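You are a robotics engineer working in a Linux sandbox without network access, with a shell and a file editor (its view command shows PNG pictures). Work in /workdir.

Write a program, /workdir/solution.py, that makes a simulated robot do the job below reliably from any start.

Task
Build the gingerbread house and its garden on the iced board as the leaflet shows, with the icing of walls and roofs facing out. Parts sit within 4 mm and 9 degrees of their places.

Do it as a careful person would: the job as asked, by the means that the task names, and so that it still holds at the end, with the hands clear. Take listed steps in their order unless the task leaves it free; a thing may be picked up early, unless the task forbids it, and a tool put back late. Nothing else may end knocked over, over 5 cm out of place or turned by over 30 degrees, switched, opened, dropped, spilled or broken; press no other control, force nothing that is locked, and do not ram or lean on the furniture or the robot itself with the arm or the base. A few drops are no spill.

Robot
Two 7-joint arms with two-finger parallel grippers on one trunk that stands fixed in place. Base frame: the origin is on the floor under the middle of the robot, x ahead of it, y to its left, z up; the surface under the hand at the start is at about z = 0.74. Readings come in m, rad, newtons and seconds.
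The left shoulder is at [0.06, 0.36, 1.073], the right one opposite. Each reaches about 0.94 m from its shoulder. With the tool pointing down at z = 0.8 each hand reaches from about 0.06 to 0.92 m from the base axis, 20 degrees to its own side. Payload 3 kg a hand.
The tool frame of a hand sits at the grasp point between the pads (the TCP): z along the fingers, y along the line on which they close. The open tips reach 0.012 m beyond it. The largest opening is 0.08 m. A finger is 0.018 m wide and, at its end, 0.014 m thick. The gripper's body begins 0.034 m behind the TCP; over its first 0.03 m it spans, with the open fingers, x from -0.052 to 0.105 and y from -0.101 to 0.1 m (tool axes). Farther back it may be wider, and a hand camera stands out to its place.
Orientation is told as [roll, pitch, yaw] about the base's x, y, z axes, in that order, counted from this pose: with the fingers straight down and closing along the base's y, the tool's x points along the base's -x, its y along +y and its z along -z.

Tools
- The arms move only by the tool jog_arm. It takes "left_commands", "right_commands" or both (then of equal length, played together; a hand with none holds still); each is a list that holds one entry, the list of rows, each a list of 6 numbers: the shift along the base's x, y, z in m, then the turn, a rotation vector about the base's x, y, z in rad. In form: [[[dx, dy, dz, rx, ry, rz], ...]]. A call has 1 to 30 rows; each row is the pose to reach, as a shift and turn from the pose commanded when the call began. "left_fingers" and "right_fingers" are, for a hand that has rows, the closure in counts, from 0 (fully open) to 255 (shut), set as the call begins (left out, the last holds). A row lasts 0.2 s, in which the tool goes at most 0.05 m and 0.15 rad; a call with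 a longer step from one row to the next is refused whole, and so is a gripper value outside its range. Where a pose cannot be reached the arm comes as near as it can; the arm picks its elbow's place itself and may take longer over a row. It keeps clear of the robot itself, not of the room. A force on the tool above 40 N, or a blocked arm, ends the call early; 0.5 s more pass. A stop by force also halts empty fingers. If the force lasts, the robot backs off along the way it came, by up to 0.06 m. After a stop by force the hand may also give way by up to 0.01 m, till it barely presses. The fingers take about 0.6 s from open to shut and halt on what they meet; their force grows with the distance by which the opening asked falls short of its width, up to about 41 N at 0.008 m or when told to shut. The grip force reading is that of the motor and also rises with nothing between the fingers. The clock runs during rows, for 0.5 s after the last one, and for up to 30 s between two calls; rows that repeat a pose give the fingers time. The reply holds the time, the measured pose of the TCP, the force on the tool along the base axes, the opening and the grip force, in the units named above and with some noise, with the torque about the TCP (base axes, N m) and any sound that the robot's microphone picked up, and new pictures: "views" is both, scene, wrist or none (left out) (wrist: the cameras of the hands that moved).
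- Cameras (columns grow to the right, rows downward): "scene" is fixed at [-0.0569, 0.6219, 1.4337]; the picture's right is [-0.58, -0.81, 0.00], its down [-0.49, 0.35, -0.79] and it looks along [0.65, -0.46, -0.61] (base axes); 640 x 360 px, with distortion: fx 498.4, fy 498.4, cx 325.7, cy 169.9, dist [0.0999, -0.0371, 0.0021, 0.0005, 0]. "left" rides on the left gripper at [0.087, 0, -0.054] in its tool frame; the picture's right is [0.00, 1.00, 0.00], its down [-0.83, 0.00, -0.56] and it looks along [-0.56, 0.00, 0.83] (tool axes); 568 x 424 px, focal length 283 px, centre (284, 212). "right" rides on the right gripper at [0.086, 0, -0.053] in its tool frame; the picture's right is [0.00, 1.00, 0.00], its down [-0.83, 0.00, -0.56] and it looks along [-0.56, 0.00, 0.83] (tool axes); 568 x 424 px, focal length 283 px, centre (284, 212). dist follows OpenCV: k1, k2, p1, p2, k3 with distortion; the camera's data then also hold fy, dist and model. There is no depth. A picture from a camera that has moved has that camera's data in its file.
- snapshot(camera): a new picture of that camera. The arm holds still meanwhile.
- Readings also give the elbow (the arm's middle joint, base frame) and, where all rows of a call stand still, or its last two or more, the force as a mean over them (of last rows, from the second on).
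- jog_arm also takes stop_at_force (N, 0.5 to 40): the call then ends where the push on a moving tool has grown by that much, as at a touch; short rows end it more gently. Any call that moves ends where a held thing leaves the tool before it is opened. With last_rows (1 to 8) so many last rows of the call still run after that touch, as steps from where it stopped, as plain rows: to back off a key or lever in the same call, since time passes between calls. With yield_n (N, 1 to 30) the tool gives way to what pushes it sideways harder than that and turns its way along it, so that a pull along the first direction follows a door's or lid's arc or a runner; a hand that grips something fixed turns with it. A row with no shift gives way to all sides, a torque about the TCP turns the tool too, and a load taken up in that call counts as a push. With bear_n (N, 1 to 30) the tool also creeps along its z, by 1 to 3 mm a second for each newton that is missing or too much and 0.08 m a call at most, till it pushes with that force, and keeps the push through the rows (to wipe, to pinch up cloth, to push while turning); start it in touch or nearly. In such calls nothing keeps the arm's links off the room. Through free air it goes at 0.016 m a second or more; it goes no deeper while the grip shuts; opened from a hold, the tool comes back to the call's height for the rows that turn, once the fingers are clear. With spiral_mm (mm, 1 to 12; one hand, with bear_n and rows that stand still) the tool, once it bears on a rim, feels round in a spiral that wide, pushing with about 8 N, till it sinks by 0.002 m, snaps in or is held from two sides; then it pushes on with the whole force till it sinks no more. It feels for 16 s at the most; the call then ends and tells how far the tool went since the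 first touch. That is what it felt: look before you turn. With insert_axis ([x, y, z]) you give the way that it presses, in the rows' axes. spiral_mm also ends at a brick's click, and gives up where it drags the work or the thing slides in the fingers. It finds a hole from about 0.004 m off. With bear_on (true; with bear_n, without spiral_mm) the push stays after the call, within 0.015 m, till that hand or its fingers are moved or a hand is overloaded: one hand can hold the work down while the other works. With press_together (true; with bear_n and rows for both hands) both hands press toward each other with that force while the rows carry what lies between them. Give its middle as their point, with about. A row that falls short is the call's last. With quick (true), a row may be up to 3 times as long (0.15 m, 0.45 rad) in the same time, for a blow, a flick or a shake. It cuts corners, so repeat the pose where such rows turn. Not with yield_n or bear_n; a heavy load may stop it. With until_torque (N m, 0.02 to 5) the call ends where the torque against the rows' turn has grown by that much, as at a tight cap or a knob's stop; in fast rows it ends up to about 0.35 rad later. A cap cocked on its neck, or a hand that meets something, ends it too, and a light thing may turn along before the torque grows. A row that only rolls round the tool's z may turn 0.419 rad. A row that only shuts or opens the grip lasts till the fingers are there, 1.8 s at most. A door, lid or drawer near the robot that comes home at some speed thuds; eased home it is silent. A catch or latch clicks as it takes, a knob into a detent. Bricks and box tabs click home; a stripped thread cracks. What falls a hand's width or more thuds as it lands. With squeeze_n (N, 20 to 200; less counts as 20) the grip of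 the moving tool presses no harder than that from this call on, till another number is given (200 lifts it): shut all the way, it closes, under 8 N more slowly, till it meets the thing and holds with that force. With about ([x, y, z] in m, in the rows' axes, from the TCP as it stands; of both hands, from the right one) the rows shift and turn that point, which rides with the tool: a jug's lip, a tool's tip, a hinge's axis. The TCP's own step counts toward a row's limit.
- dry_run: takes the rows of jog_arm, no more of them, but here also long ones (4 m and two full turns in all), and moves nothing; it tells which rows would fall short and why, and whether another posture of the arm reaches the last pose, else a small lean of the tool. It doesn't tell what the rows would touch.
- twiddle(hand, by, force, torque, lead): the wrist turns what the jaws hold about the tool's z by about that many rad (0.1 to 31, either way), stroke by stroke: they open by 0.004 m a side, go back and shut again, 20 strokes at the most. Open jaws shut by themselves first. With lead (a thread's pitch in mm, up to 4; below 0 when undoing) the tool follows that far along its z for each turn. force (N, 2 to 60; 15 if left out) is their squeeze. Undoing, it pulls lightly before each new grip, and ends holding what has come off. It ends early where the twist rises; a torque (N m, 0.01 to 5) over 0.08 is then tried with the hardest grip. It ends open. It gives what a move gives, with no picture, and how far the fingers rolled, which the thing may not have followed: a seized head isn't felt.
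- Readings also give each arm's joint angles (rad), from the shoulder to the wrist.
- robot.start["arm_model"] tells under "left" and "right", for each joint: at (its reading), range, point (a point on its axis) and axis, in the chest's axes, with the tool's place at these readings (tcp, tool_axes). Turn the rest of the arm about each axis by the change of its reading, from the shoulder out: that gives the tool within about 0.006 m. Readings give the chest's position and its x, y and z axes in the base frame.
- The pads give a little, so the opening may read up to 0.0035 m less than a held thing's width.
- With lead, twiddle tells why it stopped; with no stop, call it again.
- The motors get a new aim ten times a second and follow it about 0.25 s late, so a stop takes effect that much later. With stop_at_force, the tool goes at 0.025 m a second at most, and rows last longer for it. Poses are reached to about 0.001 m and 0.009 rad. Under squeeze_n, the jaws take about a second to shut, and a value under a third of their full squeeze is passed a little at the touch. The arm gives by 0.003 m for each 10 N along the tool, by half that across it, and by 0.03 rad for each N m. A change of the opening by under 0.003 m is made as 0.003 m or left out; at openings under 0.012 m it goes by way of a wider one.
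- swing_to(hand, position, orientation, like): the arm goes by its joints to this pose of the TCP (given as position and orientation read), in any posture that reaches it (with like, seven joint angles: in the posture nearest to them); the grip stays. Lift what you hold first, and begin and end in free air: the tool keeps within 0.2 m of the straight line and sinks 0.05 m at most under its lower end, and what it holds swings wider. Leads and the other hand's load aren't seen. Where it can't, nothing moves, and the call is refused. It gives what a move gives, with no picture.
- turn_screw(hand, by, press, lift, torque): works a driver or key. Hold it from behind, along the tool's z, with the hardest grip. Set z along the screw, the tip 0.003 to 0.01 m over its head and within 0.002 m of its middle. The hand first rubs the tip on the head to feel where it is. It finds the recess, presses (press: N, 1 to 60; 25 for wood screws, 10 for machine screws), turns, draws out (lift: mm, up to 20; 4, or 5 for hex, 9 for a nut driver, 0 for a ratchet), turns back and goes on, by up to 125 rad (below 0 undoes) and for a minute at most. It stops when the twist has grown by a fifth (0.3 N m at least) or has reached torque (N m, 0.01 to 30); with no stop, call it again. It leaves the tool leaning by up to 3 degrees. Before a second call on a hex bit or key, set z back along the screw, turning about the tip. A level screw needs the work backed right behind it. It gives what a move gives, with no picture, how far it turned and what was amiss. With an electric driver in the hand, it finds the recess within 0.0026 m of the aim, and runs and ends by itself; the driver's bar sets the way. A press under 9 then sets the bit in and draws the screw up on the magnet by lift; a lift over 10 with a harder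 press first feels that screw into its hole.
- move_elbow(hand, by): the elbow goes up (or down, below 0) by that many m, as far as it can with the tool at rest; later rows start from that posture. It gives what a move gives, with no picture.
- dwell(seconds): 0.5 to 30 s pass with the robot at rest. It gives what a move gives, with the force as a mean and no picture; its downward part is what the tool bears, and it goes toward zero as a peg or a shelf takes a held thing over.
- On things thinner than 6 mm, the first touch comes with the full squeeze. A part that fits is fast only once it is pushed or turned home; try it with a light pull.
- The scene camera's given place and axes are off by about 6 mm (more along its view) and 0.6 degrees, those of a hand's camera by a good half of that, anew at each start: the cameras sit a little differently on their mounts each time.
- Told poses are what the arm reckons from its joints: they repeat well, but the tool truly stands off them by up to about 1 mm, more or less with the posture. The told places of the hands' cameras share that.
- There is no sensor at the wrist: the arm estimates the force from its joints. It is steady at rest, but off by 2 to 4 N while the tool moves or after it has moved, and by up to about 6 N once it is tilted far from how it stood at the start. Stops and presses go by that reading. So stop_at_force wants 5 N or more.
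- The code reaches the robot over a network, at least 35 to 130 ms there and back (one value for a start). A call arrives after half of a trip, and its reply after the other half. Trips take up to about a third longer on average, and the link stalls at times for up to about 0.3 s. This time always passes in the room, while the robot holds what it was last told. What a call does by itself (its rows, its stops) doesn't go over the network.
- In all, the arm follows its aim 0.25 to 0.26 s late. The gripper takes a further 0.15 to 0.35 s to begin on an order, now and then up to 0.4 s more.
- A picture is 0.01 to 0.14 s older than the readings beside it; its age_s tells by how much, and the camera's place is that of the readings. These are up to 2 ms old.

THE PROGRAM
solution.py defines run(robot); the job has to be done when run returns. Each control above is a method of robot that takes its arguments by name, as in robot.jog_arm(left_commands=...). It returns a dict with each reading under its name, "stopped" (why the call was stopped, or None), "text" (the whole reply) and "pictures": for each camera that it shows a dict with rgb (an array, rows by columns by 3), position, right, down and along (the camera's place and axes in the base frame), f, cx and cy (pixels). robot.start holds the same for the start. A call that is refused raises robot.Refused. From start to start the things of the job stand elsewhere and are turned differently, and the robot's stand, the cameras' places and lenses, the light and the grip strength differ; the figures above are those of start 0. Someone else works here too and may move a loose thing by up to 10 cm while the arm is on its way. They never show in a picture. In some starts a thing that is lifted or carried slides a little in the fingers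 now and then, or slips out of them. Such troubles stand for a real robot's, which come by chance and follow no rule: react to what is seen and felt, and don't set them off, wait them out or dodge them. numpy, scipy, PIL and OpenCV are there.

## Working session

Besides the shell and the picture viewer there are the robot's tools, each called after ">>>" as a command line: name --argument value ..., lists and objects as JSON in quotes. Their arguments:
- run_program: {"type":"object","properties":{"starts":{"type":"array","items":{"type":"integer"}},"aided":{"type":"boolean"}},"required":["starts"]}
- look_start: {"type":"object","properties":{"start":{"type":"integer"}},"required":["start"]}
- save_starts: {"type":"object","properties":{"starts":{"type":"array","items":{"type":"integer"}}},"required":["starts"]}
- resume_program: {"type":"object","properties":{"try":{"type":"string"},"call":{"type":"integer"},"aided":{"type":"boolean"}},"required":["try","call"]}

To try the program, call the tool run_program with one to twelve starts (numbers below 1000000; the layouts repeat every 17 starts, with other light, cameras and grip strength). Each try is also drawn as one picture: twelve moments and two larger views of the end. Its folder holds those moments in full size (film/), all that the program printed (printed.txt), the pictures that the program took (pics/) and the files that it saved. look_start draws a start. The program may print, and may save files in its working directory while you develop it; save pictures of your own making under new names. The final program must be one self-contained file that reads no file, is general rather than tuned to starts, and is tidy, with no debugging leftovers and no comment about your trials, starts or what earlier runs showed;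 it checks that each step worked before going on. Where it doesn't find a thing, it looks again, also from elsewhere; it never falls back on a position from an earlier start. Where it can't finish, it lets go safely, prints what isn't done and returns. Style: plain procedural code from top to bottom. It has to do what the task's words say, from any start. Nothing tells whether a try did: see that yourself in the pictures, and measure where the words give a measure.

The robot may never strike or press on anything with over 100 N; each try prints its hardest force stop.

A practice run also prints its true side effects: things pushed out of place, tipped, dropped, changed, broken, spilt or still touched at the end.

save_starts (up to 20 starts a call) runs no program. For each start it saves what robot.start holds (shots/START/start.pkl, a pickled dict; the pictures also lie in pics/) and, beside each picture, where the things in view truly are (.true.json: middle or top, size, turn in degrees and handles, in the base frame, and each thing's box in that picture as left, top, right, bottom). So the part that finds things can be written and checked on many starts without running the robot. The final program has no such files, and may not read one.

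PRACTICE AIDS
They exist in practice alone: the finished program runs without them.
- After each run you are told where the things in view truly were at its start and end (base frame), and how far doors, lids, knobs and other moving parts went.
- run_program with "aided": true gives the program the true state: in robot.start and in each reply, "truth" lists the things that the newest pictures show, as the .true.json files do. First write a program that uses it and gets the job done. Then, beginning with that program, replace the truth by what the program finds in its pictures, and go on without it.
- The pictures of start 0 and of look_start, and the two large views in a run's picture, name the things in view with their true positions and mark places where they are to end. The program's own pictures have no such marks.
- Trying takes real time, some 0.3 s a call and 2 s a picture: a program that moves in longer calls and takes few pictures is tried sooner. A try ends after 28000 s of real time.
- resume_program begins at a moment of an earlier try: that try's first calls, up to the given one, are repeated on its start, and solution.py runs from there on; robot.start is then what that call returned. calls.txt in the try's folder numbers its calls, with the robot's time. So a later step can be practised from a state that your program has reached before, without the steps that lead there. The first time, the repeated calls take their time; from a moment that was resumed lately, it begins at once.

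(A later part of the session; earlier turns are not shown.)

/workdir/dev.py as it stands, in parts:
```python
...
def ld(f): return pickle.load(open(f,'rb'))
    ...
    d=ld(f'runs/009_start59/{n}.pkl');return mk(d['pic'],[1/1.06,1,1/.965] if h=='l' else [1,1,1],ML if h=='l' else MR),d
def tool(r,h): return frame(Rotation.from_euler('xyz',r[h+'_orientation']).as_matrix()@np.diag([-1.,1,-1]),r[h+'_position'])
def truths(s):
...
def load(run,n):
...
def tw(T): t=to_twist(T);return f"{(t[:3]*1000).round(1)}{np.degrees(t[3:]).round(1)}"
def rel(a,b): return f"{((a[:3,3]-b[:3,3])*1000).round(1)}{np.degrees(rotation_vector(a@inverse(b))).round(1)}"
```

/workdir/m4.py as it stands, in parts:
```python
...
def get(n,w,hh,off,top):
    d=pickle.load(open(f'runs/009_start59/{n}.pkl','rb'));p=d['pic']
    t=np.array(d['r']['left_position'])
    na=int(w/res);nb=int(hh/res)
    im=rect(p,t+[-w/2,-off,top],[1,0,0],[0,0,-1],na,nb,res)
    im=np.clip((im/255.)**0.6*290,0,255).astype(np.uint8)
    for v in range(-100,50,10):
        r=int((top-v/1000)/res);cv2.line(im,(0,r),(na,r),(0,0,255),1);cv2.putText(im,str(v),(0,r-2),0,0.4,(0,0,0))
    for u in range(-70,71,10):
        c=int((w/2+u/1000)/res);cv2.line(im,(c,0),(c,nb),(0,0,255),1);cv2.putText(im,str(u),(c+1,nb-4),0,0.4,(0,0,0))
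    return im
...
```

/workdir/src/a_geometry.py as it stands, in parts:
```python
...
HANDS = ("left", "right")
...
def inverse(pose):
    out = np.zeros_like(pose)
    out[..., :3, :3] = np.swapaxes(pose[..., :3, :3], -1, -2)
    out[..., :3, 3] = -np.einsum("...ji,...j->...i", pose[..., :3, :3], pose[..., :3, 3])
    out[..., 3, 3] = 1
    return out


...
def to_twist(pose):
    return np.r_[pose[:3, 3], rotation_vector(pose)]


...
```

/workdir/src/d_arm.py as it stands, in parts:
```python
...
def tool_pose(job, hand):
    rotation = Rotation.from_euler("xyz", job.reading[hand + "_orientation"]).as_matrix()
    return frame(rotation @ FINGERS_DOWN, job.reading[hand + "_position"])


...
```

View /workdir/pics/a.png

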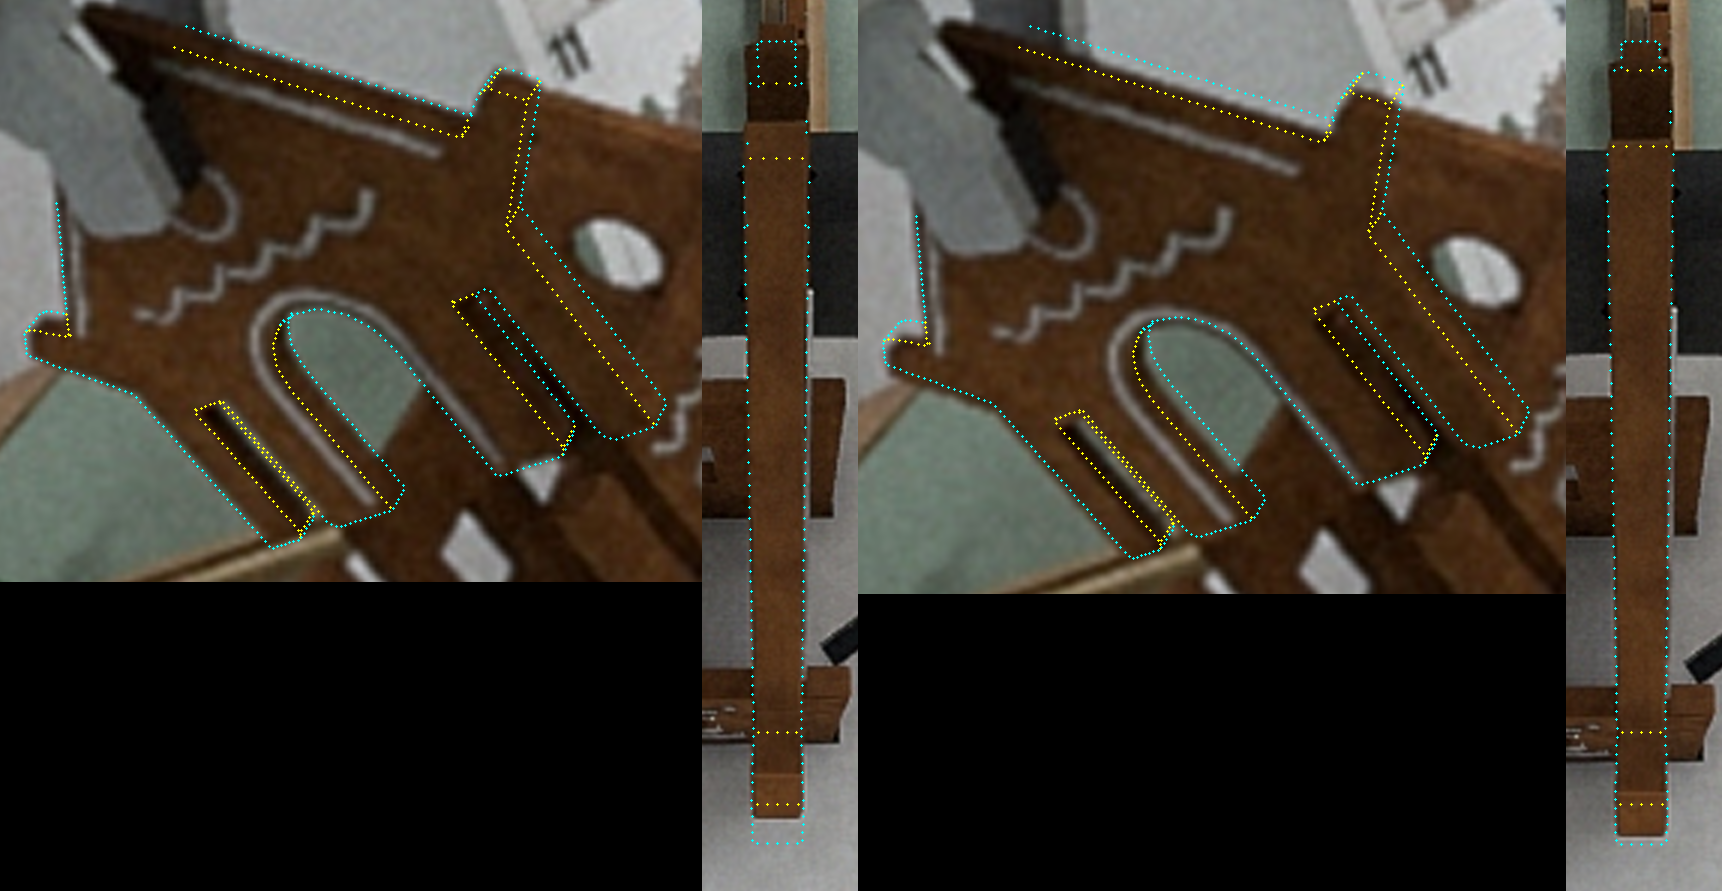

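```bash
cd /workdir && export OMP_NUM_THREADS=1 OPENBLAS_NUM_THREADS=1 && cat > t12.py <<'EOF'
exec(open('dev.py').read())
import os
for run in ('013_start9','013_start22'):
  for f in sorted(glob.glob(f'runs/{run}/d*held.pkl'))[::3]:
    job,vs,d=load(run,int(os.path.basename(f)[1:5]));h=d['hand'];p=job.held[h]
    print(f[-14:-9],h[0],p['kind'][:8],'moved',rel(tool_pose(job,h)@job.lens[h],vs[0]['told']),'own',rel(vs[0]['camera'],vs[0]['by_arm']),'obs',rel(vs[1]['camera'],vs[1]['by_arm']))
  print({h:tw(job.mount[h]) for h in HANDS},[(v['f'],v['centre'],v['picture'].get('dist')) for v in vs],tw(job.board['pose']))
EOF
python t12.py
```

```text
d0133 l side wal moved [ 0.3  1.1 -0.1][0.  0.1 0.1] own [ 1.6  1.9 -1. ][-0.   0.3  0. ] obs [-0.1 -1.2 -0.1][-0.  -0.1 -0. ]
d0160 l side wal moved [0.4 0.4 0.5][0.1 0.  0. ] own [-1.5 -0.3 -0.4][ 0.  -0.1 -0. ] obs [-0.3 -0.5 -0. ][-0.1 -0.   0. ]
d0171 l side wal moved [ 0.4  0.1 -0.1][ 0.  -0.1  0.1] own [-1.8 -0.3 -0.8][ 0.  -0.2  0. ] obs [-0.3 -0.5 -0. ][-0.1 -0.   0. ]
d0182 l side wal moved [0.5 0.3 0.3][ 0.  -0.   0.1] own [-1.8 -0.4 -0.7][ 0.  -0.2  0. ] obs [-0.3 -0.6 -0. ][-0.1 -0.   0. ]
d0209 r window g moved [ 0.7 -0.2 -0.2][-0.   0.1 -0. ] own [-0.2  0.6  0.1][ 0.   0.1 -0. ] obs [ 0.5 -0.5  0.3][-0.   0.2  0.2]
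d0260 l window g moved [-0.3  0.9  0.3][-0.  0.  0.] own [-1.4  1.9  0.4][ 0.   0.1 -0. ] obs [-0.2 -0.7 -0.3][-0. -0. -0.]
d0288 l door gab moved [-0.1  0.8  0.3][-0.1  0.   0. ] own [-0.9  1.7  0.3][-0.   0.1 -0. ] obs [-0.1  1.5 -1.3][-0.1 -0.2 -0. ]
d0300 l door gab moved [-0.3  0.3  0.2][ 0. -0.  0.] own [-0.9  1.6  0.4][-0.   0.1 -0. ] obs [-0.1  1.5 -1.3][-0.1 -0.2 -0. ]
d0312 l door gab moved [-0.1  0.5  0. ][0. 0. 0.] own [-0.9  1.7  0.2][-0.   0.1 -0. ] obs [-0.1  1.5 -1.3][-0.1 -0.2 -0. ]
d0346 l door moved [0.3 1.1 0.1][-0.1  0.  -0. ] own [0.7 1.8 0.3][-0.1  0.3  0.1] obs [-0.1 -0.3 -0.3][-0.  -0.1 -0.1]
d0357 l door moved [0.2 1.  0. ][-0.   0.1  0.1] own [0.4 2.1 0.9][ 0.1  0.1 -0. ] obs [-0.1 -0.3 -0.3][-0.  -0.  -0.1]
d0368 l door moved [0.4 1.  0.2][-0.  0.  0.] own [0.5 2.1 1. ][ 0.   0.1 -0. ] obs [-0.  -0.3 -0.3][-0.  -0.1 -0.1]
d0379 l door moved [0.1 1.  0. ][-0.1 -0.  -0. ] own [0.2 2.  0.9][0.  0.1 0. ] obs [-0.1 -0.2 -0.3][-0.  -0.1 -0.1]
d0390 l door moved [0.5 1.1 0. ][-0.1  0.  -0.1] own [0.3 2.3 0.9][ 0.   0.1 -0. ] obs [-0.1 -0.3 -0.3][-0.  -0.1 -0.1]
d0401 l door moved [-0.   1.1 -0.2][-0.1  0.1  0. ] own [0.1 2.1 0.6][ 0.1  0.1 -0. ] obs [-0.1 -0.3 -0.3][-0.  -0.  -0.1]
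d0412 l door moved [0.5 0.9 0.1][-0.  0. -0.] own [0.5 2.3 0.8][ 0.   0.1 -0. ] obs [-0.1 -0.3 -0.3][-0.  -0.  -0.1]
d0424 l door moved [-0.   1.  -0.1][-0.1  0.  -0. ] own [0.2 2.3 0.7][ 0.1  0.1 -0. ] obs [-0.1 -0.3 -0.3][-0.  -0.  -0.1]
d0436 l door moved [-0.   0.9 -0. ][-0.1 -0.  -0. ] own [0.2 2.4 0.5][ 0.1  0.1 -0. ] obs [-0.1 -0.3 -0.2][-0.  -0.  -0.1]
d0448 l door moved [ 0.2  0.9 -0.2][-0.1  0.1  0.1] own [0.6 1.9 0.4][-0.   0.2  0. ] obs [-0.1 -0.3 -0.2][-0.  -0.1 -0.1]
d0460 l door moved [0.1 0.8 0.2][-0.1  0.1  0.1] own [0.4 2.1 0.9][ 0.1  0.1 -0. ] obs [-0.1 -0.3 -0.3][-0.  -0.1 -0.1]
{'left': '[ 1.3  2.9 -3.3][ 0.2 -0.1  0.1]', 'right': '[ 0.7 -1.1  2.7][-0.2  0.2 -0.4]'} [(282.7, array([284., 212.]), None), (282.7, array([284., 212.]), None)] [719.9 199.7 761. ][ 0.  -0.  -0.2]
d0083 l side wal moved [-0.1 -0.4  0.3][0.  0.1 0. ] own [-1.4  0.8  1. ][-0.1  0.  -0. ] obs [-0.7 -0.7 -0.6][ 0.  0. -0.]
d0110 r side wal moved [-0.   0.5  0.1][-0.1  0.1 -0. ] own [-1.4  0.9  0.6][-0. -0.  0.] obs [-1.  -0.1  0.5][ 0.  -0.1 -0. ]
d0174 r window g moved [-0.4  0.2  0.2][ 0.   0.  -0.1] own [-0.3  0.7 -0.1][ 0.1 -0.   0.1] obs [-1.5  0.1 -0.3][ 0.1 -0.   0. ]
d0202 l door gab moved [ 0.9 -0.7  0.2][-0.   0.   0.1] own [-0.5  0.   0.7][ 0. -0. -0.] obs [ 1.4  0.8 -1.7][ 0.1  0.1 -0.1]
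d0232 r door moved [-0.  -0.2 -0.4][-0.  0. -0.] own [-0.  0.  0.][-0. -0. -0.] obs [-0.4 -0.   0.3][-0.   0.  -0.1]
d0243 r door moved [ 0.1 -0.4 -0.6][ 0.   0.  -0.1] own [0. 0. 0.][-0. -0. -0.] obs [-0.2 -0.   0.2][-0.  0. -0.]
d0253 r door moved [-0.1 -0.5 -0.1][ 0.  0. -0.] own [-0. -0.  0.][ 0. -0. -0.] obs [-0.1 -0.   0.2][-0.  0. -0.]
d0282 l door moved [ 0.9 -1.4  0.2][-0.1  0.  -0. ] own [-0.6 -1.2  0.9][0.1 0.  0. ] obs [-0.1 -0.2 -0.6][ 0.   0.1 -0. ]
{'left': '[ 0.7  0.2 -0.2][-0.4  0.3 -0.1]', 'right': '[0.7 3.8 1.3][-0.1  0.  -0.1]'} [(282.7, array([284., 212.]), None), (282.7, array([284., 212.]), None)] [619.3   0.9 761.3][-0.  -0.1  0.3]
```

```bash
cd /workdir && export OMP_NUM_THREADS=1 OPENBLAS_NUM_THREADS=1 && cat > t12.py <<'EOF'
exec(open('dev.py').read())
import os
for run in ('013_start9','013_start22'):
  L={h:[] for h in HANDS};M=[]
  for f in sorted(glob.glob(f'runs/{run}/d*held.pkl')):
    d=ld(f);vs=d['views']
    for v in vs: L[v['hand']].append(to_twist(inverse(d['lens'][v['hand']])@inverse(v['hands'][HANDS.index(v['hand'])][1])@v['told']))
    i=HANDS.index(d['hand']);M.append(to_twist(inverse(vs[0]['hands'][i][1])@vs[1]['hands'][i][1]))
  for h in HANDS: print(h,np.mean(L[h],0)*1000,np.std(L[h],0)*1000)
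  print('moved',np.mean(M,0)*1000,np.std(M,0)*1000)
print(vs[0]['picture']['position'],vs[0]['picture']['right'],vs[0]['picture']['age_s'],{k:d['reading'][k] for k in('left_position','left_orientation')})
EOF
python t12.py; grep -v END runs/013_start9/log.txt | tail -n +100 | cut -c1-170 | awk 'NR%2' | head -24
```

```text
left [ 0.459  0.483  0.013  0.978 -0.547  0.16 ] [0.414 0.436 0.206 0.753 0.668 0.733]
right [-0.308 -0.179 -0.289  0.638  0.26  -0.994] [0.13  0.055 0.203 0.305 0.357 0.613]
moved [ 0.001 -0.003  0.003 -0.017  0.017  0.   ] [0.048 0.033 0.045 0.129 0.129 0.   ]
left [-0.704 -0.327 -0.375  0.012 -0.009  1.212] [0.66  0.36  0.482 0.58  0.827 0.888]
right [-0.249 -0.206 -0.08   0.334  0.279 -1.097] [0.241 0.203 0.148 0.621 0.722 0.817]
moved [-0.002 -0.009 -0.     0.137  0.185  0.029] [0.052 0.028 0.061 0.528 0.574 0.497]
[0.604 0.014 0.897] [ 0.579 -0.815 -0.005] 0.014 {'left_position': [0.5869, 0.0015, 0.7979], 'left_orientation': [-0.007, 0.806, -2.531]}
[312 615s]   held s0.75 n312 0.2s change [-0.3 -0.5 -0.1][-0.2  0.4 -0.3] goal [-1.5 -0.9 73. ][-0.5  0.2  0.1]  TRUE[ 0.4 -2.2  2.6] yaw-90.0 tilt1
[321 630s]   held s0.77 n221 0.1s change [0.  0.2 0.9][ 0.2 -0.1  0.1] goal [0.6 1.1 1.9][0.2 0.2 0.3]  TRUE[ 0.4 -2.5  1.7] yaw-90.0 tilt0
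[325 635s]   PLACED door gable [0.4 0.  0. ][-0.   0.   0.1] TRUE[-0.3 -0.7  1.5] yaw-90.0 tilt0
[325 635s] PLAN door 4s l w6 p[-7  0 45] z[ 0.02 -0.71 -0.71] c1.1 g8.0 s0.0 > l w6 p[-7  0 45] z[ 0.58  0.4  -0.71] c2.3 g2.0 s0.0 GOAL
[332 657s]   grip s0.83 n124 [-0.4 -0.8 -0. ][-0.7 -0.  -1.2]  TRUE[0.9 0.2 1.2] yaw-90.0 tilt0
[344 684s]   watch [ 601.2 -142.8  913.1][ -63.7 -121.2  -93.1]
[349 691s]   held s0.57 n150 0.1s change [0.6 1.  0.1][ 0.7 -0.9 -0.3] goal [ 0.1  1.3 11.5][ 0.4 -0.7 -0.5]  TRUE[-0.7  0.1 -0.2] yaw35.0 tilt1
[354 696s]   held s0.67 n159 0.1s change [ 0.1  0.1 -1.3][ 0.4 -0.8 -0.4] goal [-0.2 -0.   7.5][ 0.6 -0.9 -0.4]  TRUE[-0.3 -0.5  1.7] yaw35.0 tilt1
[361 703s]   held s0.61 n170 0.1s change [0.4 0.4 0.2][ 0.8 -0.5 -0.1] goal [ 0.3  1.1 11.2][ 0.6 -0.3 -0.1]  TRUE[-1.  -0.7  0. ] yaw36.0 tilt3
[365 707s]   held s0.59 n87 0.2s change [-1.5 -0.9 -3.9][-3.8  5.1 -0.1] goal [-1.4 -0.5  4.6][-3.2  4.7 -0.3]  TRUE[-0.9 -0.3  4.3] yaw36.0 tilt3
[371 713s]   held s0.61 n100 0.1s change [ 1.2  0.9 -0.4][ 0.3  0.4 -0.8] goal [-0.   2.1 10.4][ 0.1  0.7 -0.8]  TRUE[-1.  -0.8  0.8] yaw36.0 tilt2
[376 719s]   held s0.64 n101 0.1s change [-0.2  0.4 -0.8][ 0.1  0.  -0.1] goal [-0.5  0.5  7.3][ 0.1 -0.2 -0. ]  TRUE[-1.3 -1.2  1.8] yaw37.0 tilt2
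[383 725s]   held s0.58 n109 0.1s change [-1.8 -1.  -0.4][0.3 0.1 0. ] goal [-1.2 -0.9 10.6][ 0.4  0.2 -0.2]  TRUE[ 0.3 -0.8  1.5] yaw37.0 tilt1
[387 730s]   held s0.79 n108 0.1s change [ 0.3  0.4 -0. ][ 0.6 -0.6  0.1] goal [ 1.2 -0.2  7.8][ 1.  -0.4 -0.2]  TRUE[ 0.2 -0.3  1.4] yaw37.0 tilt1
[394 736s]   held s0.56 n138 0.1s change [0.4 0.2 0.8][ 0.   0.2 -0.2] goal [ 1.   0.6 11.8][ 0.  -0.2 -0.1]  TRUE[-0.8 -1.4  0.4] yaw37.0 tilt5
[398 741s]   held s0.63 n142 0.2s change [-3.2 -3.  -4.8][-2.8  3.   0.1] goal [-2.7 -2.   2.8][-2.7  2.8  0.1]  TRUE[2.  0.4 5.8] yaw37.0 tilt5
[404 747s]   held s0.57 n140 0.1s change [0.7 1.7 0.4][ 2.  -1.   0.1] goal [-0.1  1.1 11.1][ 1.3 -1.2 -0.1]  TRUE[-1.3 -1.5  0.2] yaw37.0 tilt6
[409 752s]   held s0.47 n115 0.2s change [-1.1 -1.5  3.2][-2.9  3.4 -0.3] goal [-2.2 -1.4 10.2][-2.8  3.7 -0.3]  TRUE[-0.8 -1.2 -1.5] yaw37.0 tilt8
[416 759s]   held s0.55 n122 0.1s change [0.9 0.8 0.5][ 0.8 -1.   0. ] goal [ 0.1  1.6 11.5][ 0.6 -1.1 -0.1]  TRUE[-0.6 -2.2 -0.2] yaw37.0 tilt5
[421 764s]   held s0.67 n130 0.2s change [-2.3 -1.6  2.6][-3.2  4.3  0.1] goal [-3.2 -0.8 10.5][-3.5  4.3  0. ]  TRUE[ 0.  -1.1 -1.7] yaw37.0 tilt7
[428 771s]   held s0.65 n139 0.1s change [ 0.6  1.  -2.7][ 1.7 -2.2  0.2] goal [ 1.4 -0.6  8.5][ 1.9 -1.9  0.1]  TRUE[-0.6 -1.5  2.9] yaw37.0 tilt5
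[436 778s]   held s0.59 n134 0.1s change [-1.6 -1.  -2.4][-1.   1.4  0.2] goal [-0.6 -2.2  8.6][-0.7  1.3  0.1]  TRUE[-0.6 -0.8  3.7] yaw37.0 tilt9
[441 784s]   held s0.57 n133 0.1s change [0.4 0.1 1.5][-0.2 -0.6 -0.2] goal [ 2.  -1.1  8.6][ 0.2 -0.6 -0.1]  TRUE[-0.6 -1.6  1.6] yaw37.0 tilt7
[444 786s] TROUBLE the door does not go in s0.59 n138
```

```bash
cd /workdir && export OMP_NUM_THREADS=1 OPENBLAS_NUM_THREADS=1 && cat > t12.py <<'EOF'
exec(open('dev.py').read())
np.set_printoptions(precision=2)
for run in ('013_start9','013_start22'):
  L={h:[] for h in HANDS}
  for f in sorted(glob.glob(f'runs/{run}/d*.pkl')):
    d=ld(f)
    for v in d['views']: L[v['hand']].append((v['hands'][HANDS.index(v['hand'])][1],v['told'],f[-18:],v['hands'][HANDS.index(v['hand'])][0][0][0][0][:,1].min()))
  for h in HANDS:
    A=np.vstack([np.c_[T[:3,:3],np.eye(3)] for T,*_ in L[h]]);b=np.concatenate([(C-T)[:3,3] for T,C,*_ in L[h]])*1000
    x=np.linalg.lstsq(A,b,rcond=None)[0];r=(b-A@x).reshape(-1,3);print(h,len(L[h]),x,r.std(0))
    if run=='013_start22' and h=='left':
        for (T,C,f,o),rr in list(zip(L[h],r))[:40:2]: print('  ',f,f'{o*2000:.0f}',(inverse(T)@C)[:3,3]*1000,rr,T[:3,3],T[:3,2])
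EOF
python t12.py
```

```text
left 98 [ 86.58   0.03 -53.69  -0.2   -0.55  -0.49] [0.19 0.19 0.16]
right 88 [ 86.77   0.   -53.75  -0.03   0.06  -0.11] [0.12 0.2  0.09]
left 43 [ 86.62   0.02 -53.51  -0.05   0.95  -0.43] [0.15 0.16 0.11]
   22/d0068_table.pkl 80 [ 87.25   0.5  -52.92] [-0.09 -0.03  0.09] [0.47 0.3  0.97] [ 0.32  0.36 -0.88]
   22/d0068_table.pkl 80 [ 86.21   0.61 -52.85] [-0.19 -0.04  0.17] [0.65 0.21 0.95] [-0.27  0.4  -0.87]
   22/d0068_table.pkl 80 [ 87.2    0.73 -53.63] [ 0.11 -0.07  0.14] [0.67 0.51 0.96] [-0.27 -0.4  -0.87]
   22/d0068_table.pkl 80 [ 87.15  -0.2  -52.8 ] [-0.14 -0.1   0.12] [ 0.57 -0.04  0.94] [ 0.07  0.56 -0.83]
   t22/d0083_held.pkl 6 [ 86.49   1.18 -52.95] [ 0.02  0.21 -0.14] [0.69 0.03 0.85] [-0.25 -0.   -0.97]
   t22/d0090_held.pkl 6 [ 86.74   1.07 -52.88] [-0.24  0.11 -0.14] [0.7  0.03 0.81] [-0.27 -0.01 -0.96]
   t22/d0110_held.pkl 80 [ 87.63   0.53 -53.28] [ 0.03  0.12 -0.02] [0.59 0.08 0.96] [ 0.11 -0.2  -0.97]
   t22/d0116_held.pkl 80 [ 87.68   0.44 -53.29] [-0.07  0.12 -0.02] [0.59 0.08 0.96] [ 0.11 -0.2  -0.97]
   /d0126_trouble.pkl 80 [ 87.63   0.53 -53.28] [ 0.03  0.12 -0.02] [0.59 0.08 0.96] [ 0.11 -0.2  -0.97]
   t22/d0158_near.pkl 80 [ 86.19  -0.99 -53.12] [ 0.24  0.05 -0.14] [ 0.7  -0.23  0.9 ] [ 0.61 -0.16 -0.77]
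   t22/d0158_near.pkl 80 [ 85.69  -1.08 -53.69] [-0.13  0.47  0.15] [ 0.71 -0.23  0.91] [ 0.53 -0.22 -0.82]
   t22/d0178_held.pkl 80 [ 86.57   0.78 -53.67] [ 0.19 -0.25  0.1 ] [0.56 0.11 0.95] [ 0.36 -0.63 -0.69]
   2/d0187_placed.pkl 80 [ 86.66   0.76 -53.7 ] [ 0.09 -0.25  0.1 ] [0.56 0.11 0.95] [ 0.36 -0.63 -0.69]
   t22/d0202_held.pkl 6 [ 87.4   -0.13 -52.97] [-0.11 -0.17 -0.11] [0.62 0.   0.93] [-0. -0. -1.]
   t22/d0211_held.pkl 6 [ 87.35  -0.01 -52.94] [ 0.02 -0.21 -0.14] [0.62 0.   0.85] [-0.01 -0.   -1.  ]
   t22/d0232_held.pkl 80 [ 87.68  -0.41 -53.63] [ 0.15  0.08 -0.09] [0.74 0.34 0.86] [-0.29 -0.5  -0.81]
   t22/d0239_held.pkl 80 [ 87.62  -0.41 -53.71] [0.15 0.08 0.01] [0.74 0.34 0.86] [-0.29 -0.5  -0.81]
   t22/d0246_held.pkl 80 [ 87.62  -0.41 -53.71] [0.15 0.08 0.01] [0.74 0.34 0.86] [-0.29 -0.5  -0.81]
   t22/d0253_held.pkl 80 [ 87.55  -0.36 -53.66] [ 0.15 -0.02  0.01] [0.74 0.34 0.86] [-0.29 -0.5  -0.81]
   t22/d0264_grip.pkl 18 [ 86.97  -0.33 -52.45] [-0.34  0.04 -0.07] [0.68 0.19 0.83] [-0.03  0.7  -0.71]
right 43 [ 86.58   0.02 -53.59   0.21   0.12   0.  ] [0.18 0.14 0.13]
```

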